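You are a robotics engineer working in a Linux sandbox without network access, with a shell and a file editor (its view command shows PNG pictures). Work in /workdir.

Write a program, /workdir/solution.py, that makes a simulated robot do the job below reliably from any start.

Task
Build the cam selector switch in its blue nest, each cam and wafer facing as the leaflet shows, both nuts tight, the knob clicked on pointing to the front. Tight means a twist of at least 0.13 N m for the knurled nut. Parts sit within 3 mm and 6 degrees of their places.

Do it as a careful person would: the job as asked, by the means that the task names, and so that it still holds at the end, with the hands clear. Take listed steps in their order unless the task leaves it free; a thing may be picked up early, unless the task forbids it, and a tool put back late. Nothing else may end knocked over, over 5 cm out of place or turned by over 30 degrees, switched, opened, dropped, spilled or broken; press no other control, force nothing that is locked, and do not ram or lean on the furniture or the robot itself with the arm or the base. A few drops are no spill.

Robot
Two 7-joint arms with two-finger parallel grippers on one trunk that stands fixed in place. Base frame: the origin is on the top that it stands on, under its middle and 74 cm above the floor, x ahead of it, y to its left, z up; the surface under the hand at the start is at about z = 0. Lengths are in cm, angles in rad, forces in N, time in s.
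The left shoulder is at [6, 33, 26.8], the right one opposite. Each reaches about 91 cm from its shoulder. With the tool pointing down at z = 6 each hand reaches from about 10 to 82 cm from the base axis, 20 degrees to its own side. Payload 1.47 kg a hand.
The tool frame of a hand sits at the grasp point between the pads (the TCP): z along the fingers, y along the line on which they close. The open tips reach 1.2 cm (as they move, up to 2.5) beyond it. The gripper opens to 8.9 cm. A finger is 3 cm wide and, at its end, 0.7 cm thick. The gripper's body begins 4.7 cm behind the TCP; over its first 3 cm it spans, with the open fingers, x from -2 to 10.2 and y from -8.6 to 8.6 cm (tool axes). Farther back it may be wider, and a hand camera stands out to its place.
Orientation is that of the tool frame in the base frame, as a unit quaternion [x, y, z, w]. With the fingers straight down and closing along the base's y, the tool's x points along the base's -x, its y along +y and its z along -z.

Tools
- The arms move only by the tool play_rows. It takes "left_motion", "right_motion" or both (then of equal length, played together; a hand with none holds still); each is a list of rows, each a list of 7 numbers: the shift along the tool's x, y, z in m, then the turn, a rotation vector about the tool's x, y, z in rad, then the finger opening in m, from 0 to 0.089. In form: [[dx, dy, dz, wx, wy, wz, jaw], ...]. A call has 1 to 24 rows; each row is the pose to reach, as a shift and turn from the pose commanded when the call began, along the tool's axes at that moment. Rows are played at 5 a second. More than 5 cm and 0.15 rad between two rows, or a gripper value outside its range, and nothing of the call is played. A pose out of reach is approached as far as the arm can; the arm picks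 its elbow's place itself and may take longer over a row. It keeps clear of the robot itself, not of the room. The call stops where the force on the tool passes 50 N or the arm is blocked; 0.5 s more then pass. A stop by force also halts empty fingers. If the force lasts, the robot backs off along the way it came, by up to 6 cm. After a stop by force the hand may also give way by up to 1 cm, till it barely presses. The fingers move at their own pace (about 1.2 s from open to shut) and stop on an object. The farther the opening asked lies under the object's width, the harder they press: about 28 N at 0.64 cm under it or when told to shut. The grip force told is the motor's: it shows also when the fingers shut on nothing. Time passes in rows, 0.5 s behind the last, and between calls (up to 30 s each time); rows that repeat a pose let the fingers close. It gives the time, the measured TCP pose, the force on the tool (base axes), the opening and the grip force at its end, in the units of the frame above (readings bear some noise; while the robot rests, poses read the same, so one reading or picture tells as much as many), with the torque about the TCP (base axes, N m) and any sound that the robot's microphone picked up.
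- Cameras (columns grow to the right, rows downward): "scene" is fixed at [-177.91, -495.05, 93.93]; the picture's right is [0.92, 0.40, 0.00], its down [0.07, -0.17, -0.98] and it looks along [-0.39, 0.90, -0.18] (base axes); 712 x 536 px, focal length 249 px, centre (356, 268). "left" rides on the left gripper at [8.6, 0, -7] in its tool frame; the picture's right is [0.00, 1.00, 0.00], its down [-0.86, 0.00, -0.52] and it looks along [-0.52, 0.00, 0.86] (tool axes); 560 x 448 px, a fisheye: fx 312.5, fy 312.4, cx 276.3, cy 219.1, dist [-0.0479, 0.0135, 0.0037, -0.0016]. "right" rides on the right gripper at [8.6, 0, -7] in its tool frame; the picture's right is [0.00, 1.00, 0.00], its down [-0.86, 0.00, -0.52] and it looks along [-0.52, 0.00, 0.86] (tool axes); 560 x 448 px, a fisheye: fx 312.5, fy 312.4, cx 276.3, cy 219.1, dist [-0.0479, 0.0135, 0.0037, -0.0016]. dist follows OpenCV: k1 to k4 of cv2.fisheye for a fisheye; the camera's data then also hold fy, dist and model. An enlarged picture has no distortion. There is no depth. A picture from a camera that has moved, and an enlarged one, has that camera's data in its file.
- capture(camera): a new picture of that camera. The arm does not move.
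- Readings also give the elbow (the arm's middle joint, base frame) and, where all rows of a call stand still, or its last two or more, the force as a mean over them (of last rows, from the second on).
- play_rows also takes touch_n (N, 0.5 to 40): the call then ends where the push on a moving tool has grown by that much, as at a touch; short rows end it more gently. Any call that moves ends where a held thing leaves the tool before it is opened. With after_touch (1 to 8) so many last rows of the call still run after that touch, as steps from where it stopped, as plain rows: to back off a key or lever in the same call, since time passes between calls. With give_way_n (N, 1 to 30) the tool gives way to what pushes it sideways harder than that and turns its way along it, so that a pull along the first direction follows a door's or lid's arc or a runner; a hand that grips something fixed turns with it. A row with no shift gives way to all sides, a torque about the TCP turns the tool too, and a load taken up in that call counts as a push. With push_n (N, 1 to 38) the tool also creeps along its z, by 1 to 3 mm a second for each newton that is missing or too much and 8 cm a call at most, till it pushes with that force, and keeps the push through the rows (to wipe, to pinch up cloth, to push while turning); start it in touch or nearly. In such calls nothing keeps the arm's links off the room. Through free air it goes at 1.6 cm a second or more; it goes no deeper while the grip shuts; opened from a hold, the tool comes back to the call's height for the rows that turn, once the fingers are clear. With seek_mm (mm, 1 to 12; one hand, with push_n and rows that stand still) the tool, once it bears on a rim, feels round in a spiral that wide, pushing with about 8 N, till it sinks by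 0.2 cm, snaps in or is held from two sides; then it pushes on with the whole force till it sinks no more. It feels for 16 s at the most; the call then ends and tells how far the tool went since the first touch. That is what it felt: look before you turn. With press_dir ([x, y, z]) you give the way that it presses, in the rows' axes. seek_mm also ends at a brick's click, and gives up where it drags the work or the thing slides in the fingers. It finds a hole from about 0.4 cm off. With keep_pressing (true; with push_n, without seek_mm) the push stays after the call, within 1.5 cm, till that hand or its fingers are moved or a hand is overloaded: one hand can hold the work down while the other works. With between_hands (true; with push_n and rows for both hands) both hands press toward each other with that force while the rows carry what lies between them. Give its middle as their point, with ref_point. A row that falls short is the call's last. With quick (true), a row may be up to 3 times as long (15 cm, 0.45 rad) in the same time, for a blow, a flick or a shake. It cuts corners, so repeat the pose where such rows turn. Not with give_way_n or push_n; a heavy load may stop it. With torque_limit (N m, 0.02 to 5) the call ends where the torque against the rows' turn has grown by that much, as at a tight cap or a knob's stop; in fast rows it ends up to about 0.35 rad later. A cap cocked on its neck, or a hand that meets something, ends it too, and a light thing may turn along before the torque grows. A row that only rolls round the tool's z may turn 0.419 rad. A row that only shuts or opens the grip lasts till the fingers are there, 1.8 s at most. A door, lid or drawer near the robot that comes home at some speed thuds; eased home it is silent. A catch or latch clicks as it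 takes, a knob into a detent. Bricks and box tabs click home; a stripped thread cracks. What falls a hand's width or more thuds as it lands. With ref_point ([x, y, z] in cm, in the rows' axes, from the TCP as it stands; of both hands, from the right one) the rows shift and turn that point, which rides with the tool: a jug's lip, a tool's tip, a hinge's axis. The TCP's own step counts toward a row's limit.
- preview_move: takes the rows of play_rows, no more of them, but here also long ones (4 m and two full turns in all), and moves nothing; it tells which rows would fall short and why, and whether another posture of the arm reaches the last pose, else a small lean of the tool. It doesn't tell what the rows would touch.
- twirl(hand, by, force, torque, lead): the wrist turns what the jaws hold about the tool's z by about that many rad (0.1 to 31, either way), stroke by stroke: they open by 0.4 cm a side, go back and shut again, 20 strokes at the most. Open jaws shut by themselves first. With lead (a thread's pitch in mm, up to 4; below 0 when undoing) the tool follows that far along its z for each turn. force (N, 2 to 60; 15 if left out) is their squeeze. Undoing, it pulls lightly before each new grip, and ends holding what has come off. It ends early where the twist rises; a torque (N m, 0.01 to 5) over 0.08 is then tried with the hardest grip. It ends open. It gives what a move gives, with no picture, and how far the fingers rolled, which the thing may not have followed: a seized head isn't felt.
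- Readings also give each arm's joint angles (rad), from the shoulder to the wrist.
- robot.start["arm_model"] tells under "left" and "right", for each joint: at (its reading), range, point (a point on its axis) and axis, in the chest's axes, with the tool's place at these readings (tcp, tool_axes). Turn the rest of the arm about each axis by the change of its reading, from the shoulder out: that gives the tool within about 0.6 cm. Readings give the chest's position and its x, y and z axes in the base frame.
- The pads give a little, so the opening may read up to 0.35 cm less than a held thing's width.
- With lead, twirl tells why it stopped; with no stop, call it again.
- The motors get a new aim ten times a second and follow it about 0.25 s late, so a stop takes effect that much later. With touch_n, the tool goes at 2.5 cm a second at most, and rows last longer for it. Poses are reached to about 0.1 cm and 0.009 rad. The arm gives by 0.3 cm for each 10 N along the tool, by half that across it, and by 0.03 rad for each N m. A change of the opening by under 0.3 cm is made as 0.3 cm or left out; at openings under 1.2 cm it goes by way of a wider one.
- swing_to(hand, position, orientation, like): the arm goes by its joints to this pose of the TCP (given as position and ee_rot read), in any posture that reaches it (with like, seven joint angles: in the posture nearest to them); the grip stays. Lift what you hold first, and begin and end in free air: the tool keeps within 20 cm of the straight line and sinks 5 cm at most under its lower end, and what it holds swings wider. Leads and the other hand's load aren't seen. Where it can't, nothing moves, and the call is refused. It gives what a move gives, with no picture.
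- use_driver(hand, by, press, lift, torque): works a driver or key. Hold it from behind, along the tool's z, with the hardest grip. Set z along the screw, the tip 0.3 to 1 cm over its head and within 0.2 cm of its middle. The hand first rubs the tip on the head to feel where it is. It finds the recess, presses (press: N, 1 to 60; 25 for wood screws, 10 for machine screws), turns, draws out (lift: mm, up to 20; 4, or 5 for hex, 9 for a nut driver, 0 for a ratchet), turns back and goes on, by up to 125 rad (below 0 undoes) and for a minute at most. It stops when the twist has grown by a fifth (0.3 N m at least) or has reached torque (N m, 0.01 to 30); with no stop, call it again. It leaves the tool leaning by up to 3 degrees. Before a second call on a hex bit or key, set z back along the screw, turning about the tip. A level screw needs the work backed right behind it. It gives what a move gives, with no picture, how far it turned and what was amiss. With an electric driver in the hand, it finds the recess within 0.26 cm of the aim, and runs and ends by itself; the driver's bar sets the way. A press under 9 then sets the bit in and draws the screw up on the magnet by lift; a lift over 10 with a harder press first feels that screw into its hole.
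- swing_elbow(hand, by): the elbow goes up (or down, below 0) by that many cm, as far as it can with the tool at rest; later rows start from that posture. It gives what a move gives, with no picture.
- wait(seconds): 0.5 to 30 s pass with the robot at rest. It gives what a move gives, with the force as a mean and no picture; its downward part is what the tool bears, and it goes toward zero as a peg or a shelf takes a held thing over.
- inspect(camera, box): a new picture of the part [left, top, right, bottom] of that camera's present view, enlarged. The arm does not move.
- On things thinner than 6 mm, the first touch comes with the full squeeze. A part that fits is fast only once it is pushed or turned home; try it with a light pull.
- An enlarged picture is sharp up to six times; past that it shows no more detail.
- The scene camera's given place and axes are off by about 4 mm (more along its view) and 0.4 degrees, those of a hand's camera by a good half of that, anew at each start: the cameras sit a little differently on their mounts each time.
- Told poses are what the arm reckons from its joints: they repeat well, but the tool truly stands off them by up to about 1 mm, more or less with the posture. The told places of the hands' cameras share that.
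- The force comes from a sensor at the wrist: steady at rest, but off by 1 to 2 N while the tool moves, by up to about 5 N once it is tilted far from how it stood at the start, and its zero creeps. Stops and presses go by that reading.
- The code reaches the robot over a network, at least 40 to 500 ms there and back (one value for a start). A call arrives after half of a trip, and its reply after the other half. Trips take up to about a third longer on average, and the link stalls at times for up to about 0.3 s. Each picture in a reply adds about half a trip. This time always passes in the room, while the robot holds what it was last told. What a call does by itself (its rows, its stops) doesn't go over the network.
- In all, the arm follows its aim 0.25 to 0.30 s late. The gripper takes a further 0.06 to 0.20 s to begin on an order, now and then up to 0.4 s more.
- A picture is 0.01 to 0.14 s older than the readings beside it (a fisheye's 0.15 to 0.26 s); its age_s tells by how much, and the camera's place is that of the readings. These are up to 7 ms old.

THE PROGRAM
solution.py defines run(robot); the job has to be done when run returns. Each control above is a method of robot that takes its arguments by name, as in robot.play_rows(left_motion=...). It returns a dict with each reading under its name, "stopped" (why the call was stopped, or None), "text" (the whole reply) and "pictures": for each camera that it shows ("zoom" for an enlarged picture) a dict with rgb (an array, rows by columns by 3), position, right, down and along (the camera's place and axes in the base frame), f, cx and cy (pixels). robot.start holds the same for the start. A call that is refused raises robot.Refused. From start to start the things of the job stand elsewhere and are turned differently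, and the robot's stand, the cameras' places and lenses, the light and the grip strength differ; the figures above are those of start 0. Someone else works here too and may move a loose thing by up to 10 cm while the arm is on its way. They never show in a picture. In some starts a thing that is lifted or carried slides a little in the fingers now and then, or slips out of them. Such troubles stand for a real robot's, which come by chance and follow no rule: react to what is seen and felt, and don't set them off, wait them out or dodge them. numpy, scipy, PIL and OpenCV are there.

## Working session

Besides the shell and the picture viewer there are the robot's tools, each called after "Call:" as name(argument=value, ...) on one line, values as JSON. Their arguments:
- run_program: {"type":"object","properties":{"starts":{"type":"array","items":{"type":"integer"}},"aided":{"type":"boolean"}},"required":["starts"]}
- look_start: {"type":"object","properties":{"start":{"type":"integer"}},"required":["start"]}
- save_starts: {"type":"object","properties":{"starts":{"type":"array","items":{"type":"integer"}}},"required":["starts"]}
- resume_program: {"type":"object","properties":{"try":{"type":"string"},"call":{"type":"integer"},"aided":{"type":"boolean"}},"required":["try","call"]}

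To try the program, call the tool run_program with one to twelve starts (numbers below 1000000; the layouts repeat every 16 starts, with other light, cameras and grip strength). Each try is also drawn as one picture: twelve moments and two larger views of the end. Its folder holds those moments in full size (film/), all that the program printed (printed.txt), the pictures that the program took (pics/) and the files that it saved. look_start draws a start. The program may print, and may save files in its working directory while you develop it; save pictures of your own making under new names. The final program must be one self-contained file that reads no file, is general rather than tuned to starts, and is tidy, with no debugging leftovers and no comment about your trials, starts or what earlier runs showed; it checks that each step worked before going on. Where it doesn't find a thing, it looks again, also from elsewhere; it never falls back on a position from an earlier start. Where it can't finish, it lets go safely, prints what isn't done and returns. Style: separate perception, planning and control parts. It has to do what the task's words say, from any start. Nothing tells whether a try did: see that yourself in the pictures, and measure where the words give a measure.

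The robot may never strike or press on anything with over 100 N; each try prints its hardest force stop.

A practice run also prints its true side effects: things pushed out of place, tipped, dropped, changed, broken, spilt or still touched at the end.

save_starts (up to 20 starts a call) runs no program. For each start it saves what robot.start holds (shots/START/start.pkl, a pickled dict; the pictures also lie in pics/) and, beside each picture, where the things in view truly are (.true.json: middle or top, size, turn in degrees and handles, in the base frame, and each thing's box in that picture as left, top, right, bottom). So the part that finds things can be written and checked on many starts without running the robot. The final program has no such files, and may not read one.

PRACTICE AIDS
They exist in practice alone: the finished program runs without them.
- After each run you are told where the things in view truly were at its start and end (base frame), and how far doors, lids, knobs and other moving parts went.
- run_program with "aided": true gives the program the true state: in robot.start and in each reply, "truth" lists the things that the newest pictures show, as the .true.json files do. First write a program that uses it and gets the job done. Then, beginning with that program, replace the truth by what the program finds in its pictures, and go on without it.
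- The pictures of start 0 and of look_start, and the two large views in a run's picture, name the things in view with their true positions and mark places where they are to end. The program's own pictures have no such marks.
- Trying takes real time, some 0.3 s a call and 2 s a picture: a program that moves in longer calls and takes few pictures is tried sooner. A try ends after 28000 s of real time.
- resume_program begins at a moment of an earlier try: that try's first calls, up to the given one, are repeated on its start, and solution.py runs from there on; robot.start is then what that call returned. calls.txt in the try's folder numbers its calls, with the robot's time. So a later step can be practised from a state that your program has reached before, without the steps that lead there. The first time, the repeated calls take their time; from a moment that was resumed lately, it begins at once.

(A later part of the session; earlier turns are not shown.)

```bash
cd /workdir/dev/src; cat 00_head.py 10_shapes.py
```

```text
"""Builds the cam selector switch in its nest with two arms and their hand cameras.

Lengths are in cm and angles in rad. A pose is a 4 x 4 matrix in the base frame.
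The file has five parts: geometry, shapes, perception, planning and control.
"""
import itertools
from dataclasses import dataclass

import cv2
import numpy as np
from scipy import fft, ndimage
from scipy.sparse import csgraph
from scipy.spatial import ConvexHull
from scipy.spatial.transform import Rotation

# ======================================================================================
# Geometry
# ======================================================================================


def wrap(angle):
    return (angle + np.pi) % (2 * np.pi) - np.pi


def rot_z(angle):
    c, s, o = np.cos(angle), np.sin(angle), np.zeros(np.shape(angle))
    return np.stack([c, -s, o, s, c, o, o, o, o + 1], -1).reshape(o.shape + (3, 3))


def rot_y(angle):
    c, s, o = np.cos(angle), np.sin(angle), np.zeros(np.shape(angle))
    return np.stack([c, o, s, o, o + 1, o, -s, o, c], -1).reshape(o.shape + (3, 3))


def frame(position=(0, 0, 0), rotation=np.eye(3)):
    pose = np.eye(4)
    pose[:3, :3], pose[:3, 3] = rotation, position
    return pose


def level(x=0.0, y=0.0, z=0.0, yaw=0.0):
    return frame((x, y, z), rot_z(yaw))


def twist(six):
    """The pose given by a shift and a rotation vector."""
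    return frame(six[:3], Rotation.from_rotvec(six[3:]).as_matrix())


def untwist(pose):
    return np.r_[pose[:3, 3], Rotation.from_matrix(pose[:3, :3]).as_rotvec()]


def inverse(pose):
    return frame(-pose[:3, :3].T @ pose[:3, 3], pose[:3, :3].T)


def apply(pose, points):
    return np.asarray(points, float) @ pose[:3, :3].T + pose[:3, 3]


def raised(pose, height):
    return level(z=height) @ pose


def yaw_of(pose):
    return np.arctan2(pose[1, 0] - pose[0, 1], pose[0, 0] + pose[1, 1])


def tilt_of(pose):
    return np.arccos(np.clip(pose[2, 2], -1, 1))


def flattened(pose):
    return level(*pose[:3, 3], yaw_of(pose))


def apart(a, b):
    """Level distance between two poses."""
    return np.linalg.norm(a[:2, 3] - b[:2, 3])


def unit(vectors):
    return vectors / np.maximum(np.linalg.norm(vectors, axis=-1, keepdims=True), 1e-9)


DOWN = frame(rotation=np.diag([-1.0, 1.0, -1.0]))  # tool pointing down, its camera toward -x


# ======================================================================================
# Shapes: the parts, the furniture and the gripper as convex solids and drawn outlines
# ======================================================================================


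class Solid:
    """A convex body with its edges and the faces that meet in them."""

    def __init__(self, corners):
        corners = np.asarray(corners, float)
        hull = ConvexHull(corners)
        self.corners = corners[hull.vertices]
        self.planes = np.unique(hull.equations.round(6), axis=0)
        edges = [(*corners[np.delete(hull.simplices[i], k)], hull.equations[i, :3], hull.equations[j, :3])
                 for i, others in enumerate(hull.neighbors) for k, j in enumerate(others)
                 if i < j and hull.equations[i, :3] @ hull.equations[j, :3] < 0.9999]
        self.edges = np.array(edges)

    def distance(self, points):
        """A lower bound of the distance; below 0 inside."""
        return (points @ self.planes[:, :3].T + self.planes[:, 3]).max(-1)

    def hides(self, points, eye, margin):
        """Whether the body, grown by the margin, stands between the points and the eye."""
        outside = points @ self.planes[:, :3].T + self.planes[:, 3] - margin
        rate = (eye - points) @ self.planes[:, :3].T
        rate = np.where(np.abs(rate) < 1e-9, 1e-9, rate)
        crossing = -outside / rate
        enters = np.where(rate < 0, crossing, 0).max(1)
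        leaves = np.where(rate > 0, crossing, 1).min(1)
        return np.maximum(enters, 0) < np.minimum(leaves, 1)


def rectangle(x0, x1, y0, y1):
    return np.array([(x0, y0), (x1, y0), (x1, y1), (x0, y1)], float)


def circle(radius, x=0.0, y=0.0, sides=24):
    angles = np.arange(sides) * 2 * np.pi / sides
    return np.c_[x + radius * np.cos(angles), y + radius * np.sin(angles)]


def at_height(outline, z):
    return np.c_[outline, np.full(len(outline), z)]


def loft(*sections):
    return Solid(np.vstack([at_height(outline, z) for outline, z in sections]))


def prism(outline, z0, z1):
    return loft((outline, z0), (outline, z1))


def box(x0, x1, y0, y1, z0, z1):
    return prism(rectangle(x0, x1, y0, y1), z0, z1)


def square(half):
    return rectangle(-half, half, -half, half)


class Shape:
    """A rigid thing: solids, marks on its upper faces, and bulk whose edges are not matched."""

    def __init__(self, solids, marks=(), bulk=(), spacing=0.15):
        self.solids = list(solids) + list(bulk)
        self.corners = np.vstack([solid.corners for solid in self.solids])
        self.low, self.high = self.corners.min(0), self.corners.max(0)
        self.radius = np.linalg.norm(self.corners[:, :2], axis=1).max()
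        self.middle = (self.low + self.high) / 2
        self.extent = np.linalg.norm(self.corners - self.middle, axis=1).max()
        cloud = np.vstack([self._sample(solid.edges, spacing)[:, 0] for solid in self.solids] + [self.corners])
        self.cloud = cloud[np.unique((cloud / spacing).round(), axis=0, return_index=True)[1]]
        up = np.array([0, 0, 1.0])
        samples = [self._sample([(a, b, up, up) for a, b in zip(mark, np.roll(mark, -1, 0))], spacing)
                   for mark in marks]
        for solid in solids:
            own = self._sample(solid.edges, spacing)
            for other in self.solids:
                if other is not solid:
                    own = own[other.distance(own[:, 0]) > 0.02]
            samples.append(own)
        samples = np.concatenate(samples) if samples else np.zeros((0, 4, 3))
        self.points, self.tangents, self.faces = samples[:, 0], samples[:, 1], samples[:, 2:]
        bend = (self.faces[:, 0] * self.faces[:, 1]).sum(1)
        self.drawn = (bend < 0.75) | (bend > 0.99999)

    @staticmethod
    def _sample(edges, spacing):
        samples = []
        for a, b, first, second in edges:
            count = max(1, round(np.linalg.norm(b - a) / spacing))
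            samples += [(a + (b - a) * (k + 0.5) / count, unit(b - a), first, second) for k in range(count)]
        return np.array(samples)

    def distance(self, points):
        return np.min([solid.distance(points) for solid in self.solids], axis=0)

    def hides(self, points, eye, margin):
        return np.any([solid.hides(points, eye, margin) for solid in self.solids], axis=0)

    def seen_from(self, eye):
        """Which edge samples show from a point given in the shape's own frame."""
        facing = (self.faces * unit(eye - self.points)[:, None]).sum(2) > 0
        shown = np.flatnonzero((facing[:, 0] != facing[:, 1]) | (facing.all(1) & self.drawn))
        return shown[~self.hides(self.points[shown], eye, -0.01)]


# Each part's frame lies under its axis, on its lowest face. In the finished switch x runs
# along the line of the studs to the viewer's right, and -y is the front.
STUD_X = 3.3
LAYER = 1.1
CAM_HEIGHT = 1.07
NUT_HEIGHT = 1.08
KNOB_HEIGHT = 2.0
PLATE_THICKNESS = 0.22
NEST_TOP = 1.2
DECK_TOP = 2.84
STUD_TOP = 8.5
SHAFT_TOP = 10.2
SIDES = (-1, 1)


def nest_shape():
    bolts = [(5.5 * i, 4.0 * j) for i in SIDES for j in SIDES]
    slab = rectangle(-6.5, 6.5, -5.0, 5.0)
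    top = rectangle(-6.305, 6.305, -4.805, 4.805)
    walls = [box(-2.9, 2.7, -2.2, 2.2, NEST_TOP, NEST_TOP + 1.2)]
    heads = [prism(circle(0.42, x, y, 12), NEST_TOP + 0.1, NEST_TOP + 0.48) for x, y in bolts]
    return Shape([loft((slab, 0.15), (slab, NEST_TOP - 0.2), (top, NEST_TOP))],
                 [at_height(circle(0.528, x, y), NEST_TOP + 0.05) for x, y in bolts], walls + heads, 0.3)


def base_shape():
    """The bulb lies behind it, along +y."""
    deck = loft((rectangle(-4.1, 4.1, -2.2, 2.2), DECK_TOP - 0.04), (rectangle(-4.06, 4.06, -2.16, 2.16), DECK_TOP))
    shaft = loft((square(0.3), DECK_TOP), (square(0.3), SHAFT_TOP - 0.3), (square(0.155), SHAFT_TOP))
    studs = [prism(circle(0.23, i * STUD_X), DECK_TOP, STUD_TOP - 1.2) for i in SIDES]
    threads = [loft((circle(0.25, i * STUD_X), STUD_TOP - 1.2), (circle(0.25, i * STUD_X), STUD_TOP - 0.13),
                    (circle(0.15, i * STUD_X), STUD_TOP)) for i in SIDES]
    bulb = Solid([(i * 2.92, y, z) for i in SIDES for y, z in circle(0.2, 3.7, 0.46, 12)])
    return Shape([deck, shaft, *studs, *threads, bulb], bulk=[box(-2.2, 2.2, -1.7, 1.7, 0, DECK_TOP - 0.1)])


def cam_shape():
    """The lobe points along x."""
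    half = np.array([(0.5, 0.96), (1.75, 0.305), (1.826, 0.12)])
    return Shape([prism(circle(1.155), 0, CAM_HEIGHT), prism(np.r_[half, half * (1, -1)], 0, CAM_HEIGHT)],
                 [at_height(square(0.335), CAM_HEIGHT), at_height(circle(0.2, 1.42, sides=12), CAM_HEIGHT + 0.01)],
                 spacing=0.08)


def wafer_shape():
    """The tabs point along -y."""
    ends = [box(i * 2.42, i * 4.1, -2.43, 2.43, 0, LAYER) for i in SIDES]
    bars = [box(-2.42, 2.42, j * 2.075, j * 2.43, 0, LAYER) for j in SIDES]
    tabs = [box(i * 2.68, i * 3.33, -3.46, -2.43, 0.53, 0.6) for i in SIDES]
    springs = [box(i * 2.15, i * 2.42, -1.45, 1.45, 0.2, 0.95) for i in SIDES]
    return Shape(ends + bars + tabs, [at_height(circle(0.3, i * STUD_X, sides=16), LAYER) for i in SIDES], springs)


def plate_shape():
    sheet = box(-4.1, 4.1, -2.43, 2.43, 0, PLATE_THICKNESS)
    lips = [box(-2.0, 2.0, j * 2.29, j * 2.435, PLATE_THICKNESS, 0.83) for j in SIDES]
    holes = [at_height(circle(0.31, i * STUD_X, sides=16), PLATE_THICKNESS) for i in SIDES]
    return Shape([sheet, prism(circle(0.675), PLATE_THICKNESS, 1.42), *lips], holes + [at_height(circle(0.475), 1.42)])


def nut_shape():
    return Shape([prism(circle(0.97), 0.27, NUT_HEIGHT)], [at_height(circle(0.29, sides=16), NUT_HEIGHT)],
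                 [prism(circle(0.5, sides=12), 0, 0.24)], 0.08)


def knob_shape():
    """The pointer lies along -y."""
    return Shape([prism(circle(1.746, sides=36), 0, KNOB_HEIGHT), box(-0.128, 0.128, -1.865, -0.21, 0.2, 2.06)],
                 spacing=0.1)


def stand_shape():
    """The small H-shaped stand that is bolted down beside the nest."""
    return Shape([box(i * 2.0, i * 2.81, -1.79, 1.79, 0, 0.97) for i in SIDES] + [box(-2, 2, -0.75, 0.75, 0, 0.2)],
                 bulk=[box(-1.4, 1.4, -0.4, 0.4, 0.2, 0.65)])


def leaflet_shape():
    """An easel; its frame lies in the middle of its front edge."""
    easel = Solid([(i * 21.0, y, z) for i in SIDES for y, z in ((0, 0), (15.3, 26.5), (19.3, 0))])
    return Shape([], bulk=[easel], spacing=0.5)


SHAPES = {"nest": nest_shape(), "base": base_shape(), "cam": cam_shape(), "wafer": wafer_shape(),
          "plate": plate_shape(), "nut": nut_shape(), "knob": knob_shape(), "stand": stand_shape(),
          "leaflet": leaflet_shape(),
          "pillar": Shape([], bulk=[prism(circle(6.3), 0, 1.2), prism(circle(4.6, sides=12), 0, 30)], spacing=0.5),
          "pole": Shape([], bulk=[prism(circle(4.8), 0, 8), prism(circle(2.5, -2, sides=8), 8, 30)], spacing=0.5)}

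CAMERA_MOUNT = frame((8.575, 0, -7), rot_y(-0.5435) @ rot_z(np.pi / 2))
PALM = (-2.2, 2.2, -5.2, 5.2, -12, -4.7)
CAMERA_BOX = (2.0, 10.3, -4.0, 4.0, -12, -4.7)
WRIST_BOX = (-5.0, 5.0, -7.0, 7.0, -20, -8.0)
WIDEST = 8.9


def tip_reach(opening):
    """How far the finger tips stand beyond the TCP; they move on a 5.5 cm link."""
    return np.sqrt(5.5 ** 2 - (opening / 2 - 0.9) ** 2) - 3.0


def finger_boxes(opening):
    """The fingers and their links in the tool frame, each as x0, x1, y0, y1, z0, z1."""
    y, z = opening / 2, tip_reach(opening)
    half = [(1.5, y, y + 0.7, z - 4.3, z), (1.0, y, y + 1.35, z - 4.3, z - 1.05),
            (1.0, y, y + 1.7, z - 5.2, z - 3.9), (0.8, y + 0.5, y + 4.3, z - 8.0, z - 5.2)]
    return [(-x, x, j * y0, j * y1, z0, z1) for x, y0, y1, z0, z1 in half for j in SIDES]


def gripper_shape(opening):
    """What of the gripper its camera can see."""
    return Shape([], bulk=[box(*b) for b in finger_boxes(opening) + [PALM]], spacing=9.0)
```

```bash
cd /workdir/dev/src; cat 20_fit.py 22_detect.py
```

```text
# ======================================================================================
# Perception
# ======================================================================================


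class Picture:
    """A hand camera's picture with its lens, its pose and the tool that carried it."""

    def __init__(self, data, tool, opening, correction):
        self.data, self.opening = data, opening
        self.rgb = data["rgb"].astype(np.float32)
        axes = Rotation.from_matrix(np.c_[data["right"], data["down"], data["along"]]).as_matrix()
        self.tool = frame(tool[:3, 3], axes @ CAMERA_MOUNT[:3, :3].T)
        self.told = self.tool @ CAMERA_MOUNT
        self.pose = self.told @ correction
        self.gripper = (gripper_shape(opening), self.tool)

    def pixels(self, local):
        """Where points given in the camera's frame show."""
        return lens_pixels(self.data, local)

    def project(self, points):
        return self.pixels(apply(inverse(self.pose), points))

    def holds(self, pixels, border=2):
        rows, columns = self.rgb.shape[:2]
        return ((pixels >= border) & (pixels <= np.array([columns, rows]) - 1 - border)).all(-1)

    def sample(self, pixels):
        pixels = np.asarray(pixels, np.float32)
        grid = pixels.reshape(-1, pixels.shape[-2], 2)
        colours = cv2.remap(self.rgb, grid, None, cv2.INTER_LINEAR, borderMode=cv2.BORDER_REPLICATE)
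        return colours.reshape(pixels.shape[:-1] + (3,))

    def shows(self, points, others=()):
        """Which points lie in the picture, hidden neither by the gripper nor by the other things."""
        local = apply(inverse(self.pose), points)
        shown = self.holds(self.pixels(local)) & (local[:, 2] > 1)
        for (shape, pose), margin in [(self.gripper, 0.08)] + [(other, 0.03) for other in others]:
            back = inverse(pose)
            shown[shown] = ~shape.hides(apply(back, points[shown]), apply(back, self.pose[:3, 3]), margin)
        return shown


def lens_pixels(lens, local):
    across, depth = local[..., :2], local[..., 2:]
    if lens.get("model") == "fisheye":
        radius = np.maximum(np.linalg.norm(across, axis=-1, keepdims=True), 1e-9)
        angle = np.arctan2(radius, depth)
        flat = across / radius * angle * np.polyval([*lens["dist"][::-1], 1.0], angle ** 2)
    else:
        flat = across / np.maximum(depth, 1e-3)
    return flat * (lens["f"], lens.get("fy", lens["f"])) + (lens["cx"], lens["cy"]) - PIXEL_CENTRE


PIXEL_CENTRE = 0.5


def edge_samples(picture, shape, pose, others):
    """The shape's edge samples that show in the picture, with their pixels and unit normals there."""
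    shown = shape.seen_from(apply(inverse(pose), picture.pose[:3, 3]))
    shown = shown[picture.shows(apply(pose, shape.points[shown]), others)]
    points = shape.points[shown]
    pixels = picture.project(apply(pose, points))
    along = unit(picture.project(apply(pose, points + 0.02 * shape.tangents[shown])) - pixels)
    return points, pixels, along @ np.array([[0.0, 1.0], [-1.0, 0.0]])


def find_edges(picture, pixels, normals, reach):
    """For each sample, the offsets along its normal to the four clearest edges, and their weights."""
    steps = np.arange(-int(reach) - 6, int(reach) + 7)
    line = pixels[:, None] + steps[:, None] * normals[:, None]
    along = normals[:, None, ::-1] * (1, -1)
    profile = np.mean([picture.sample(line + k * along) for k in (-2, -1, 0, 1, 2)], axis=0)
    slope = np.linalg.norm(ndimage.gaussian_filter1d(profile, 1.2, axis=1, order=1), axis=2)
    slope /= (ndimage.uniform_filter1d(profile.mean(2), 9, axis=1) + 40) / 140
    peaks = slope * ((slope == ndimage.maximum_filter1d(slope, 3, axis=1)) & (np.abs(steps) <= reach))
    best = np.clip(np.argsort(-peaks, axis=1)[:, :4], 1, len(steps) - 2)
    before, peak, after = (np.take_along_axis(slope, best + k, 1) for k in (-1, 0, 1))
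    fraction = 0.5 * (after - before) / np.maximum(2 * peak - before - after, 1e-6)
    weights = np.clip((np.take_along_axis(peaks, best, 1) - 1.8) / 10, 0, 1) ** 0.7
    return steps[best] + np.clip(fraction, -0.5, 0.5), weights


class EdgeProblem:
    """How the shapes' edges move in the pictures with the parameters, and the edges that lie near them."""

    def __init__(self, views, place, values, spread, reach):
        self.free = np.flatnonzero(spread > 0)
        self.values, self.prior = values[self.free], np.diag(spread[self.free] ** -2.0)
        parts = [(np.zeros((0, len(self.free))), np.zeros((0, 4)), np.zeros((0, 4)), np.zeros(0))]
        for i, (picture, shape, others) in enumerate(views):
            picture.pose, pose = place(values, i)
            points, pixels, normals = edge_samples(picture, shape, pose, others)
            if len(points) < 8:
                continue
            nudged = [place(values + 1e-4 * np.eye(len(values))[k], i) for k in self.free]
            moved = np.array([picture.pixels(apply(inverse(camera) @ thing, points)) for camera, thing in nudged])
            scale = picture.data["f"] / np.linalg.norm(apply(pose, points.mean(0)) - picture.pose[:3, 3])
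            parts.append((((moved - pixels) * normals).sum(2).T / 1e-4,
                          *find_edges(picture, pixels, normals, max(5.0, reach * scale)), np.full(len(points), scale)))
        self.slopes, self.offsets, self.weights, self.scales = map(np.concatenate, zip(*parts))

    def pulls(self, steps, blur):
        """How strongly each edge draws its sample, after each of these steps of the parameters."""
        width = np.maximum(1.2, blur * self.scales)
        misfit = (self.offsets - (steps @ self.slopes.T)[..., None]) / width[:, None]
        return self.weights / (1 + misfit ** 2 / 4) ** 3, width

    def descend(self, steps, blurs):
        """Improves each step while the edges' pull narrows; returns the best one and its information."""
        for blur in blurs:
            pulls, width = self.pulls(steps, blur)
            pulls /= (pulls.sum(2, keepdims=True) + 0.15) * (2 * width[:, None]) ** 2
            information = (pulls.sum(2)[:, None] * self.slopes.T) @ self.slopes + self.prior
            drive = (pulls * self.offsets).sum(2) @ self.slopes - self.prior @ self.values
            steps = np.linalg.solve(information, drive[..., None])[..., 0]
        ends = self.values + steps
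        merit = np.log(self.pulls(steps, blurs[-1])[0].max(2) + 0.15).sum(1) / 2 - ((ends @ self.prior) * ends).sum(1)
        return steps[merit.argmax()], information[merit.argmax()]

    def scatter(self, distance, count):
        """No step, and random ones that move the edges by about that many cm."""
        moves = self.slopes / self.scales[:, None]
        covariance = np.linalg.inv(moves.T @ moves * len(self.free) / len(moves) / distance ** 2 + self.prior)
        steps = np.random.default_rng(0).normal(size=(count, len(self.free))) @ np.linalg.cholesky(covariance).T
        return np.vstack([np.zeros(len(self.free)), steps, -steps])

    def share(self, step):
        near = np.abs(self.offsets - (self.slopes @ step)[:, None]) < np.maximum(2.0, 0.04 * self.scales)[:, None]
        return np.mean((near & (self.weights > 0)).any(1))


def fit_edges(views, place, spread, reach):
    """Fits parameters so that shapes lie on the edges in pictures.

    views lists (picture, shape, other things); place(parameters, i) gives the poses of view i's
    camera and shape; spread says how far each parameter is expected from 0, and reach how far (cm)
    edges may lie from the first guess. Returns the parameters, their deviations and the share of
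    the edges that was found.
    """
    spread = np.asarray(spread, float)
    values, deviations = np.zeros(len(spread)), np.zeros(len(spread))
    near = min(reach, 0.4)
    for span, blur, starts in ((reach, reach / 4, 12), (near, 0.05, 20), (near, 0.035, 20), (0.08, 0.025, 0)):
        problem = EdgeProblem(views, place, values, spread, span)
        if len(problem.slopes) < 20:
            return values, spread, 0.0
        blurs = np.geomspace(blur, max(0.015, blur / 5), 10)
        step, information = problem.descend(problem.scatter(span / 2.5, starts), blurs)
        values[problem.free] += step
    for i, view in enumerate(views):
        view[0].pose = place(values, i)[0]
    deviations[problem.free] = np.sqrt(np.diag(np.linalg.inv(information)))
    return values, deviations, problem.share(step)


@dataclass
class Fit:
    pose: np.ndarray
    share: float
    deviations: np.ndarray


def fit_pose(pictures, shape, guess, spread, reach, others=(), pivot=(0, 0, 0)):
    """The pose near the guess at which the shape matches the pictures.

    spread holds three shifts along the base's axes and three turns about the shape's pivot.
    """
    centre = frame(apply(guess, pivot))

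    def pose_of(six):
        return centre @ twist(six) @ inverse(centre) @ guess

    values, deviations, share = fit_edges([(picture, shape, others) for picture in pictures],
                                          lambda six, i: (pictures[i].pose, pose_of(six)), spread, reach)
    return Fit(pose_of(values), share, deviations)


def fit_camera(high, low, nest, others=()):
    """From views of the nest with the tool rolled, at two heights: the camera's correction, and the nest."""
    pictures = high + low

    def place(values, i):
        drift = level(*values[12:]) if i < len(high) else level()
        return pictures[i].told @ twist(values[:6]), drift @ nest @ twist(values[6:12])

    spread = [0.35] * 3 + [0.008] * 3 + [1.0, 1.0, 0, 0.008, 0.008, 0.1] + [0.1] * 3
    values, deviations, share = fit_edges([(p, SHAPES["nest"], others) for p in pictures], place, spread, 0.8)
    return twist(values[:6]), Fit(flattened(place(values, len(high))[1]), share, deviations)


class Map:
    """Pictures laid over one another on a level plane; edges at that height reinforce each other."""

    def __init__(self, pictures, height, area, others=(), scale=8.0):
        self.origin, self.scale = np.array([area[0], area[2]], float), scale
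        rows, columns = (int(np.ceil((area[k + 1] - area[k]) * scale / 4)) for k in (0, 2))
        coarse = (np.moveaxis(np.mgrid[:rows, :columns], 0, -1) * 4 + 1.5) / scale + self.origin
        points = at_height(coarse.reshape(-1, 2), height)
        size = (columns * 4, rows * 4)
        edges, colours = np.zeros(size[::-1], np.complex64), np.zeros(size[::-1] + (3,), np.float32)
        total = np.full(size[::-1], 1e-6, np.float32)
        for picture in pictures:
            rays = picture.pose[:3, 3] - points
            detail = picture.data["f"] * rays[:, 2] / (rays ** 2).sum(1)
            weight = (np.minimum(detail / 10, 1) ** 3 * picture.shows(points, others)).reshape(rows, columns)
            weight = cv2.resize(cv2.erode(weight.astype(np.float32), np.ones((3, 3))), size)
            if weight.max() < 0.02:
                continue
            flat = picture.sample(cv2.resize(picture.project(points).reshape(rows, columns, 2), size))
            edges += weight * self._directions(flat)
            colours += weight[..., None] * flat
            total += weight
        self.edges, self.colours, self.seen = edges / (total + 0.02), colours / total[..., None], total > 0.02

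    @staticmethod
    def _directions(flat):
        """Edge normals as complex numbers of twice their angle, of length 1 at clear edges."""
        smooth = cv2.GaussianBlur(np.log(flat + 25), (0, 0), 1.0)
        dx, dy = (cv2.Sobel(smooth, cv2.CV_32F, *order, scale=1 / 8) for order in ((0, 1), (1, 0)))
        xx, yy, xy = (dx * dx).sum(2), (dy * dy).sum(2), (dx * dy).sum(2)
        return (xx - yy + 2j * xy) / (xx + yy + 0.045 ** 2)

    def tint(self, pose, spots):
        """Redness, blueness and brightness at spots on a thing, less those of the bench round it."""
        def median(outline):
            cells = np.rint((apply(pose, at_height(outline, 0))[:, :2] - self.origin) * self.scale).astype(int)
            cells = tuple(np.clip(cells, 0, np.array(self.seen.shape) - 1).T)
            colours = self.colours[cells][self.seen[cells]] if self.seen[cells].any() else np.zeros((1, 3))
            return np.median(np.log(colours + 12) @ np.array([[1, -1, 0], [0, -1, 1], [1 / 3] * 3]).T, axis=0)

        reach = np.linalg.norm(spots, axis=1).max()
        return median(spots) - median(np.r_[circle(reach + 1.5), circle(reach + 2.5), circle(reach + 3.5)])

    def match(self, points, tangents, weights, yaws, spacing):
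        """Where an outline shows: its score and level pose at each peak; the best come first."""
        pad = int(np.linalg.norm(points, axis=1).max() * self.scale) + 2
        rows, columns = self.edges.shape
        size = [cv2.getOptimalDFTSize(n + pad) for n in (rows, columns)]
        spectrum = fft.fft2(self.edges, size)
        best, best_yaw = np.full((rows, columns), -np.inf, np.float32), np.zeros((rows, columns), np.float32)
        for yaw in yaws:
            cells = np.rint(points @ rot_z(yaw)[:2, :2].T * self.scale).astype(int)
            kernel = np.zeros(size, np.complex64)
            np.add.at(kernel, tuple(cells.T), -weights * (tangents * np.exp(1j * yaw)) ** 2)
            score = fft.ifft2(spectrum * fft.fft2(kernel).conj()).real[:rows, :columns]
            best_yaw[score > best] = yaw
            best = np.maximum(best, score)
        tops = np.argwhere((best == ndimage.maximum_filter(best, int(2 * spacing * self.scale) + 1)) & (best > 0.1))
        peaks = [(best[tuple(c)], level(*(self.origin + c / self.scale), 0, best_yaw[tuple(c)])) for c in tops]
        return sorted(peaks, key=lambda peak: -peak[0])


@dataclass
class Look:
    """How a kind of thing is told from above."""
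    top: float                 # the height of its upper outline
    period: float              # the turn after which that outline repeats; 0 if it is round
    spots: np.ndarray          # places on it that have its colour
    turns: int = 1             # how many yaws the outline leaves open


ENDS = np.array([(i * x, y) for i in SIDES for x in (2.75, 3.75) for y in (-1.6, -0.8, 0.8, 1.6)])
LOOKS = {"nest": Look(NEST_TOP, np.pi, circle(3.8)), "stand": Look(0.97, np.pi, ENDS[[1, 2, 9, 10]] * (0.87, 1)),
         "base": Look(DECK_TOP, np.pi, ENDS, 2), "wafer": Look(LAYER, np.pi, ENDS, 2),
         "plate": Look(PLATE_THICKNESS, np.pi, ENDS), "cam": Look(CAM_HEIGHT, 2 * np.pi, circle(0.8)),
         "knob": Look(KNOB_HEIGHT, 0, circle(1.2), 48), "nut": Look(NUT_HEIGHT, 0, circle(0.65))}

# By name: the kind, how many there are, and the tint against the bench with its usual scatter.
METAL = ((0.11, 0.2, 0.55), (0.15, 0.2, 0.35))
CATALOGUE = {"nest": ("nest", 1, ((-0.3, 0.6, 0.4), (0.25, 0.3, 0.4))),
             "wafer": ("wafer", 4, ((0.34, 0.07, -0.1), (0.15, 0.2, 0.3))),
             "base": ("base", 1, METAL), "plate": ("plate", 1, METAL), "stand": ("stand", 1, METAL),
             "red cam": ("cam", 1, ((1.15, 0.08, 0.1), (0.4, 0.3, 0.4))),
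             "yellow cam": ("cam", 1, ((0.18, -0.7, 0.45), (0.18, 0.4, 0.35))),
             "blue cam": ("cam", 1, ((-0.32, 0.8, 0.25), (0.25, 0.35, 0.4))),
             "green cam": ("cam", 1, ((-0.62, -0.34, 0.16), (0.25, 0.25, 0.4))),
             "knob": ("knob", 1, ((0.15, 0.19, -0.29), (0.18, 0.2, 0.35))),
             "nut": ("nut", 2, ((0.18, -0.25, 0.45), (0.18, 0.3, 0.3)))}
BENCH = (0, 62, -76, 76)


@dataclass(eq=False)
class Thing:
    name: str
    kind: str
    pose: np.ndarray

    @property
    def shape(self):
        return SHAPES[self.kind]


def bodies(things, near=None, reach=np.inf):
    """Shapes and poses of the things, or of those within reach of a pose."""
    return [(thing.shape, thing.pose) for thing in things
            if near is None or apart(thing.pose, near) < reach + thing.shape.radius]


def clearest(pictures, shape, pose, others, count=3):
    """The pictures that show the shape best."""
    points = apply(pose, shape.points[::max(1, len(shape.points) // 30)])
    worth = [p.shows(points, others).mean() ** 2 * p.data["f"] / np.linalg.norm(p.pose[:3, 3] - pose[:3, 3])
             for p in pictures]
    return [pictures[i] for i in np.argsort(worth)[::-1][:count] if worth[i] > 0.4 * max(worth)]


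def edge_support(pictures, shape, pose, others):
    """How many of the shape's edge samples lie on edges in the pictures, less a third of them all."""
    support = 0.0
    for picture in pictures:
        _, pixels, normals = edge_samples(picture, shape, pose, others)
        if len(pixels):
            width = max(1.5, 0.08 * picture.data["f"] / np.linalg.norm(picture.pose[:3, 3] - pose[:3, 3]))
            offsets, weights = find_edges(picture, pixels, normals, 2 * width)
            support += ((weights * np.exp(-(offsets / width) ** 2)).max(1) - 1 / 3).sum()
    return support


def best_turn(pictures, shape, pose, count, others=()):
    """Of so many yaws round the circle, the pose with the one that the pictures bear out best."""
    poses = [pose @ level(yaw=2 * np.pi * k / count) for k in range(count)]
    return max(poses, key=lambda turned: edge_support(pictures, shape, turned, others)) if count > 1 else pose


def overlap(thing, other):
    """Whether one of the things reaches over the middle of the other."""
    def covers(a, b):
        middle = apply(inverse(a.pose), b.pose[:3, 3])[:2]
        return (middle > a.shape.low[:2] - 0.3).all() and (middle < a.shape.high[:2] + 0.3).all()

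    return covers(thing, other) or covers(other, thing)


def find_leaflet(pictures):
    """The leaflet's easel, by its straight front edge and the ends of that."""
    along = np.arange(-26, 26.01, 0.125)
    weights = np.where(np.abs(along) <= 21, 1.0, -1.0) / (42 * 8)
    chart = Map(pictures, 0.1, (30, 66, -60, 60))
    peaks = chart.match(np.c_[along, 0 * along], np.ones(len(along)), weights, np.arange(-2.1, -1.04, 0.008), 3)
    spots = np.array([(x, y) for x in np.linspace(-19, 19, 20) for y in (0.5, 1.0)])
    for score, pose in peaks:
        if score > 0.3 and (chart.tint(pose, spots) - chart.tint(pose, -spots))[2] > 0.25:
            return Thing("leaflet", "leaflet", pose)
    return None


class Finder:
    """Finds things on the bench by their outlines and colours, and confirms them by their edges."""

    def __init__(self, pictures, area, known):
        self.pictures, self.area, self.known = pictures, area, list(known)
        self.screens = bodies(thing for thing in known if thing.kind in ("leaflet", "pillar", "pole"))
        self.maps, self.peaks = {}, {}

    def _map(self, height):
        key = round(height * 2)
        if key not in self.maps:
            self.maps[key] = Map(self.pictures, height, self.area, self.screens)
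        return self.maps[key]

    def _candidates(self, name):
        kind, _, (tint, scatter) = CATALOGUE[name]
        shape, look = SHAPES[kind], LOOKS[kind]
        chart = self._map(look.top)
        if kind not in self.peaks:
            top = shape.drawn & (np.abs(shape.points[:, 2] - look.top) < 0.03) & (np.abs(shape.tangents[:, 2]) < 0.01)
            yaws = np.arange(0, look.period, min(0.3 / shape.radius, 0.17)) if look.period else [0.0]
            self.peaks[kind] = chart.match(shape.points[top, :2], shape.tangents[top, :2] @ (1, 1j), 1 / top.sum(),
                                           yaws, 0.5 * shape.radius)[:40]
        rated = [(score - 0.04 * (((chart.tint(pose, look.spots) - tint) / scatter) ** 2).sum(), pose)
                 for score, pose in self.peaks[kind]]
        return sorted(rated, key=lambda candidate: -candidate[0])

    def _confirm(self, thing):
        others = bodies(self.known, thing.pose, 25)
        pictures = clearest(self.pictures, thing.shape, thing.pose, others)
        if not pictures:
            return 0.0
        look, lean = LOOKS[thing.kind], 0.1 * (thing.kind == "plate")
        spread = (0.4, 0.4, 0.1 + 4 * lean, lean, lean, 0.15 * bool(look.period))
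        fit = fit_pose(pictures, thing.shape, thing.pose, spread, 0.5, others)
        thing.pose = best_turn(pictures, thing.shape, fit.pose, look.turns, others)
        return fit.share

    def find(self, name, count, ruled_out=()):
        """Up to so many things of that name which are none of the known ones."""
        found = []
        for score, pose in self._candidates(name):
            if len(found) >= count or score < 0.15:
                break
            thing = Thing(name, CATALOGUE[name][0], pose)
            if not any(overlap(thing, other) for other in [*self.known, *ruled_out]):
                share = self._confirm(thing)
                log('   candidate', name, '%.2f %.2f' % (score, share), show(thing.pose))  # DBG
                if share > 0.6:
                    found.append(thing)
                    self.known.append(thing)
        return found
```

```bash
cd /workdir/dev/src; cat 24_scene.py 30_kin.py
```

```text
def fit_lying(pictures, thing, others):
    """A close fit of a loose thing: flat on the bench or, if that matches less well, resting on something."""
    look = LOOKS[thing.kind]
    turn = 0.15 * bool(look.period or look.turns > 1)
    flat = level(*thing.pose[:2, 3], 0, yaw_of(thing.pose))
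    fit = fit_pose(pictures, thing.shape, flat, (0.5, 0.5, 0.06, 0, 0, turn), 0.7, others)
    if fit.share < 0.85:
        leaning = fit_pose(pictures, thing.shape, thing.pose, (0.5, 0.5, 0.4, 0.1, 0.1, turn), 0.7, others)
        if leaning.share > fit.share + 0.1:
            fit = leaning
    turned = best_turn(pictures, thing.shape, fit.pose, look.turns, others)
    if abs(wrap(yaw_of(turned) - yaw_of(fit.pose))) > 0.1:
        fit = fit_pose(pictures, thing.shape, turned, (0.1, 0.1, 0.06, 0, 0, turn), 0.3, others)
    return fit


def fit_held(picture, thing, hold, others):
    """A fit of the thing in the fingers; hold is the tool's pose in its frame as last known."""
    pivot = apply(hold, (0, 0, tip_reach(picture.opening) - 0.4))
    turn = 0.08 * (thing.kind != "nut")
    guess = picture.tool @ inverse(hold)
    fit = fit_pose([picture], thing.shape, guess, (0.15, 0.15, 0.1, 0.02, 0.02, turn), 0.4, others, pivot)
    if fit.share < 0.85:
        slid = fit_pose([picture], thing.shape, guess, (0.5, 0.5, 0.4, 0.15, 0.15, 2 * turn), 1.0, others, pivot)
        if slid.share > fit.share + 0.08:
            return slid
    return fit


class Scene:
    """What stands where: the fixed things, the loose parts, and the parts that are built in."""

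    def __init__(self, shoulders):
        self.fixed = [Thing("pillar", "pillar", level(*place[:2])) for place in shoulders]
        self.fixed.append(Thing("pole", "pole", level()))
        self.loose, self.built, self.ruled_out = [], [], []

    @property
    def things(self):
        return self.fixed + self.loose + self.built

    def named(self, name):
        return [thing for thing in self.things if thing.name == name]

    def besides(self, *things):
        return [thing for thing in self.things if thing not in things]

    def find_furniture(self, pictures):
        """Adds the leaflet and the nest, whose front is the long side that faces the robot."""
        if not self.named("leaflet"):
            self.fixed += filter(None, [find_leaflet(pictures)])
        if not self.named("nest"):
            for nest in Finder(pictures, BENCH, self.things).find("nest", 1):
                facing = np.cos(yaw_of(nest.pose) + np.pi / 2) > 0
                nest.pose = level(*nest.pose[:2, 3], 0, yaw_of(nest.pose) + np.pi * (not facing))
                self.fixed.append(nest)
        return bool(self.named("leaflet") and self.named("nest"))

    def find_parts(self, pictures, area=BENCH):
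        """Finds the loose parts in the area anew, as far as the pictures show it."""
        def in_view(thing):
            x, y = thing.pose[:2, 3]
            reach, others = thing.shape.radius, bodies(self.fixed + self.built)
            inside = area[0] + reach < x < area[1] - reach and area[2] + reach < y < area[3] - reach
            corners = apply(thing.pose, thing.shape.corners)
            return inside and any(picture.shows(corners, others).mean() > 0.9 for picture in pictures)

        self.loose = [thing for thing in self.loose if not in_view(thing)]
        finder = Finder(pictures, area, self.things)
        for name, (_, count, _) in CATALOGUE.items():
            if len(self.named(name)) < count:
                found = finder.find(name, count - len(self.named(name)), [t for t in self.ruled_out if t.name == name])
                (self.fixed if name == "stand" else self.loose).extend(found)

    def move_switch(self, base_pose):
        """Takes a new measurement of the base for all that is built on it."""
        change = base_pose @ inverse(self.built[0].pose)
        for thing in self.built:
            thing.pose = change @ thing.pose


# ======================================================================================
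# Planning
# ======================================================================================


class Kinematics:
    """One arm with its elbow up and its wrist unflipped: a ball shoulder, an offset elbow and an offset wrist."""

    UPPER, FORE, HAND = np.array([5.25, 0, 29.3]), np.array([-7.75, 0, 34.25]), np.array([-7.6, 0, 24.68])
    FLANGE = np.diag([-1.0, -1.0, 1.0])
    # Balls that cover the hand, as x, y, z in the tool frame and a radius.
    BALLS = np.array([(0, 0, 0, 3.2), (0, 4, -7, 4.8), (0, -4, -7, 4.8), (8.6, 0, -7, 2.8), (0, 0, -16, 5.0),
                      (0, 0, -24.7, 5.5)])

    def __init__(self, start, hand):
        model = start["arm_model"][hand]
        self.shoulder = np.add(start["chest position"], model["point"][0])
        self.limits = np.array(model["range"])
        sense = np.sign(model["axis"][0][2])
        self.senses = np.array([sense, 1, sense, 1, sense, 1, sense])
        x, y, z = self.shoulder
        # The robot itself, with the other arm parked, as upright capsules: x, y, bottom, top and radius.
        self.body = np.array([(x, y, 0, z, 6), (x, y, z, z, 10), (0, 0, 0, 6, 5.5), (-3, 0, 0, 70, 3.5),
                              (x, -y, 0, z, 6), (x, -y, z, z, 12), (x, -y, z, z + 25, 9)])

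    def forward(self, joints):
        """Elbows, wrists and tool poses for rows of joint angles."""
        angles = np.atleast_2d(joints) * self.senses
        turns = [rot_z(angles[:, 0])]
        for i in range(1, 7):
            turns.append(turns[-1] @ (rot_y if i % 2 else rot_z)(angles[:, i]))
        elbows = self.shoulder + turns[2] @ self.UPPER
        wrists = elbows + turns[3] @ self.FORE
        tools = np.tile(np.eye(4), (len(angles), 1, 1))
        tools[:, :3, :3], tools[:, :3, 3] = turns[6] @ self.FLANGE, wrists + turns[5] @ self.HAND
        return elbows, wrists, tools

    def tool_at(self, joints):
        return self.forward(joints)[2][0]

    def clearance(self, joints):
        """How far the hand and the forearm stay from the rest of the robot, for rows of joint angles."""
        elbows, wrists, tools = self.forward(joints)
        hand = np.einsum("nij,kj->nki", tools[:, :3, :3], self.BALLS[:, :3]) + tools[:, None, :3, 3]
        balls = np.concatenate([hand, np.stack([wrists, (2 * wrists + elbows) / 3], 1)], 1)[:, :, None]
        across = np.linalg.norm(balls[..., :2] - self.body[:, :2], axis=-1)
        beyond = balls[..., 2] - np.clip(balls[..., 2], self.body[:, 2], self.body[:, 3])
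        return (np.hypot(across, beyond) - self.body[:, 4] - np.r_[self.BALLS[:, 3], 5.5, 5.5][:, None]).min((1, 2))

    def postures(self, tool):
        """The postures that reach the tool pose, for a grid of angles of the last joint."""
        roll = np.linspace(-3.0, 3.0, 121)
        hand = tool[:3, :3] @ self.FLANGE @ rot_z(-roll)
        span = tool[:3, 3] - hand @ self.HAND - self.shoulder
        upper, fore = np.linalg.norm(self.UPPER), np.linalg.norm(self.FORE)
        cosine = ((span ** 2).sum(1) - upper ** 2 - fore ** 2) / (2 * upper * fore)
        elbow = (np.arccos(np.clip(cosine, -1, 1)) + np.arctan2(self.UPPER[0], self.UPPER[2])
                 - np.arctan2(self.FORE[0], self.FORE[2]))
        in_fore, in_hand = rot_y(-elbow) @ self.UPPER + self.FORE, np.einsum("nji,nj->ni", hand, span)
        sine = -in_hand[:, 1] / in_fore[:, 0]
        turn = np.arcsin(np.clip(sine, -1, 1))
        bend = wrap(np.arctan2(in_fore[:, 0] * np.cos(turn), in_fore[:, 2]) - np.arctan2(in_hand[:, 0], in_hand[:, 2]))
        ball = hand @ rot_y(-bend) @ rot_z(-turn) @ rot_y(-elbow)
        solved = (np.abs(cosine) < 1) & (np.abs(sine) < 0.97) & (bend > 0.1)
        found = np.vstack([np.c_[np.arctan2(s * ball[:, 1, 2], s * ball[:, 0, 2]),
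                                 s * np.arccos(np.clip(ball[:, 2, 2], -1, 1)),
                                 np.arctan2(s * ball[:, 2, 1], -s * ball[:, 2, 0]),
                                 elbow, turn, bend, roll][solved] for s in SIDES]) * self.senses
        return found[(self.margins(found).min(1) > 0.04) & (np.abs(found[:, [0, 2]]).max(1) < 2.6)]

    def margins(self, joints):
        return np.minimum(joints - self.limits[:, 0], self.limits[:, 1] - joints)

    def strain(self, joints):
        """How awkward postures are: joints near their ends, a stretched or swung elbow, little room to the body."""
        wanted = np.array([0.5, 0.3, 0.5, 0.25, 0.3, 0.3, 0.4])
        cramped = (np.maximum(1 - self.margins(joints) / wanted, 0) ** 2).sum(1)
        elbows, wrists, _ = self.forward(joints)
        sideways = unit(np.cross(wrists - self.shoulder, (0, 0, 1)))
        swung = ((elbows - self.shoulder) * sideways).sum(1) / 10
        low = np.maximum(38 - elbows[:, 2], 0) / 5
        stretched = np.maximum(0.8 - joints[:, 3], 0) / 0.15
        wound = (joints[:, 0] ** 2 + joints[:, 2] ** 2) / 8
        room = self.clearance(joints)
        close = np.maximum(2 - room, 0) ** 2 + 100 * (room < -0.2)
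        return 8 * cramped + swung ** 2 + low ** 2 + stretched ** 2 + wound + 1.5 * close

    def site_postures(self, tools, near):
        """Postures for the first tool pose from which the others follow smoothly, with costs; the best come first."""
        first = last = self.postures(tools[0])
        if not len(first):
            return []
        cost = self.strain(first)
        for tool in tools[1:]:
            following = self.postures(tool)
            if not len(following):
                return []
            last = following[np.linalg.norm(last[:, None] - following, axis=2).argmin(1)]
            cost = np.maximum(cost, self.strain(last)) + 100 * (np.abs(last - first).max(1) > 1.1)
        cost = cost + 0.1 * np.abs(first - near).sum(1)
        chosen = []
        for i in np.argsort(cost):
            if cost[i] < 16 and all(np.abs(first[i] - other).max() > 0.6 for _, other in chosen):
                chosen.append((cost[i], first[i]))
        return chosen[:3]

    def raised_posture(self, azimuth, roll=0.0, reach=0.0):
        """The hand upright and high over the bench, at that bearing from the shoulder."""
        return np.array([azimuth * self.senses[0], reach - 0.45, 0, 2.3 - reach, 0, np.pi - 1.85, roll])

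    def azimuth(self, joints):
        x, y, _ = self.forward(joints)[1][0] - self.shoulder
        return np.arctan2(y, x)


class Router:
    """Finds a chain of swings to a posture on which the hand and its load stay clear."""

    def __init__(self, kinematics, outline, things):
        self.kinematics, self.outline, self.things = kinematics, outline, things
        self.refused = []      # swings, as start and end, that the robot would not make

    def _is_clear(self, start, end):
        if any(np.abs(start - a).max() < 0.25 and np.abs(end - b).max() < 0.05 for a, b in self.refused):
            return False
        joints = np.linspace(start, end, 24)
        _, wrists, tools = self.kinematics.forward(joints)
        path, room = tools[:, :3, 3], self.kinematics.clearance(joints)
        chord = path[-1] - path[0]
        nearest = path[0] + np.clip((path - path[0]) @ chord / (chord @ chord + 1e-9), 0, 1)[:, None] * chord
        if (np.linalg.norm(path - nearest, axis=1).max() > 17 or path[:, 2].min() < path[[0, -1], 2].min() - 3
                or room.min() < min(2.0, room[0], room[-1]) - 0.3):
            return False
        points = np.vstack([apply(tool, self.outline) for tool in tools])
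        for thing in self.things:
            if thing.kind == "leaflet":
                gaps = [thing.shape.distance(apply(inverse(thing.pose), p)).min() for p in (points, wrists)]
                if gaps[0] < 1 or gaps[1] < 8:
                    return False
            elif thing.kind == "base":
                over = np.linalg.norm(points[:, :2] - thing.pose[:2, 3], axis=1) < 8
                if (points[over, 2] < thing.pose[2, 3] + SHAFT_TOP + 2.5).any():
                    return False
        return points[:, 2].min() > 5

    def route(self, start, end):
        """The postures to swing to, one after another, or None."""
        if self._is_clear(start, end):
            return [end]
        first, last = self.kinematics.azimuth(start), self.kinematics.azimuth(end)
        stops = [start, end] + [self.kinematics.raised_posture(azimuth, roll)
                                for azimuth in (first, last, (first + last) / 2, 0.0)
                                for roll in (start[6], end[6], 0.0)]
        lengths = np.array([[1.5 + np.abs(a - b).max() + 0.2 * np.abs(a - b).sum() for b in stops] for a in stops])
        while True:
            distances, before = csgraph.dijkstra(lengths, indices=0, return_predecessors=True)
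            if distances[1] > 999:
                return None
            chain = [1]
            while chain[0]:
                chain.insert(0, before[chain[0]])
            blocked = [(a, b) for a, b in zip(chain, chain[1:]) if not self._is_clear(stops[a], stops[b])]
            if not blocked:
                return [stops[i] for i in chain[1:]]
            lengths[tuple(np.transpose(blocked))] = 1000
```

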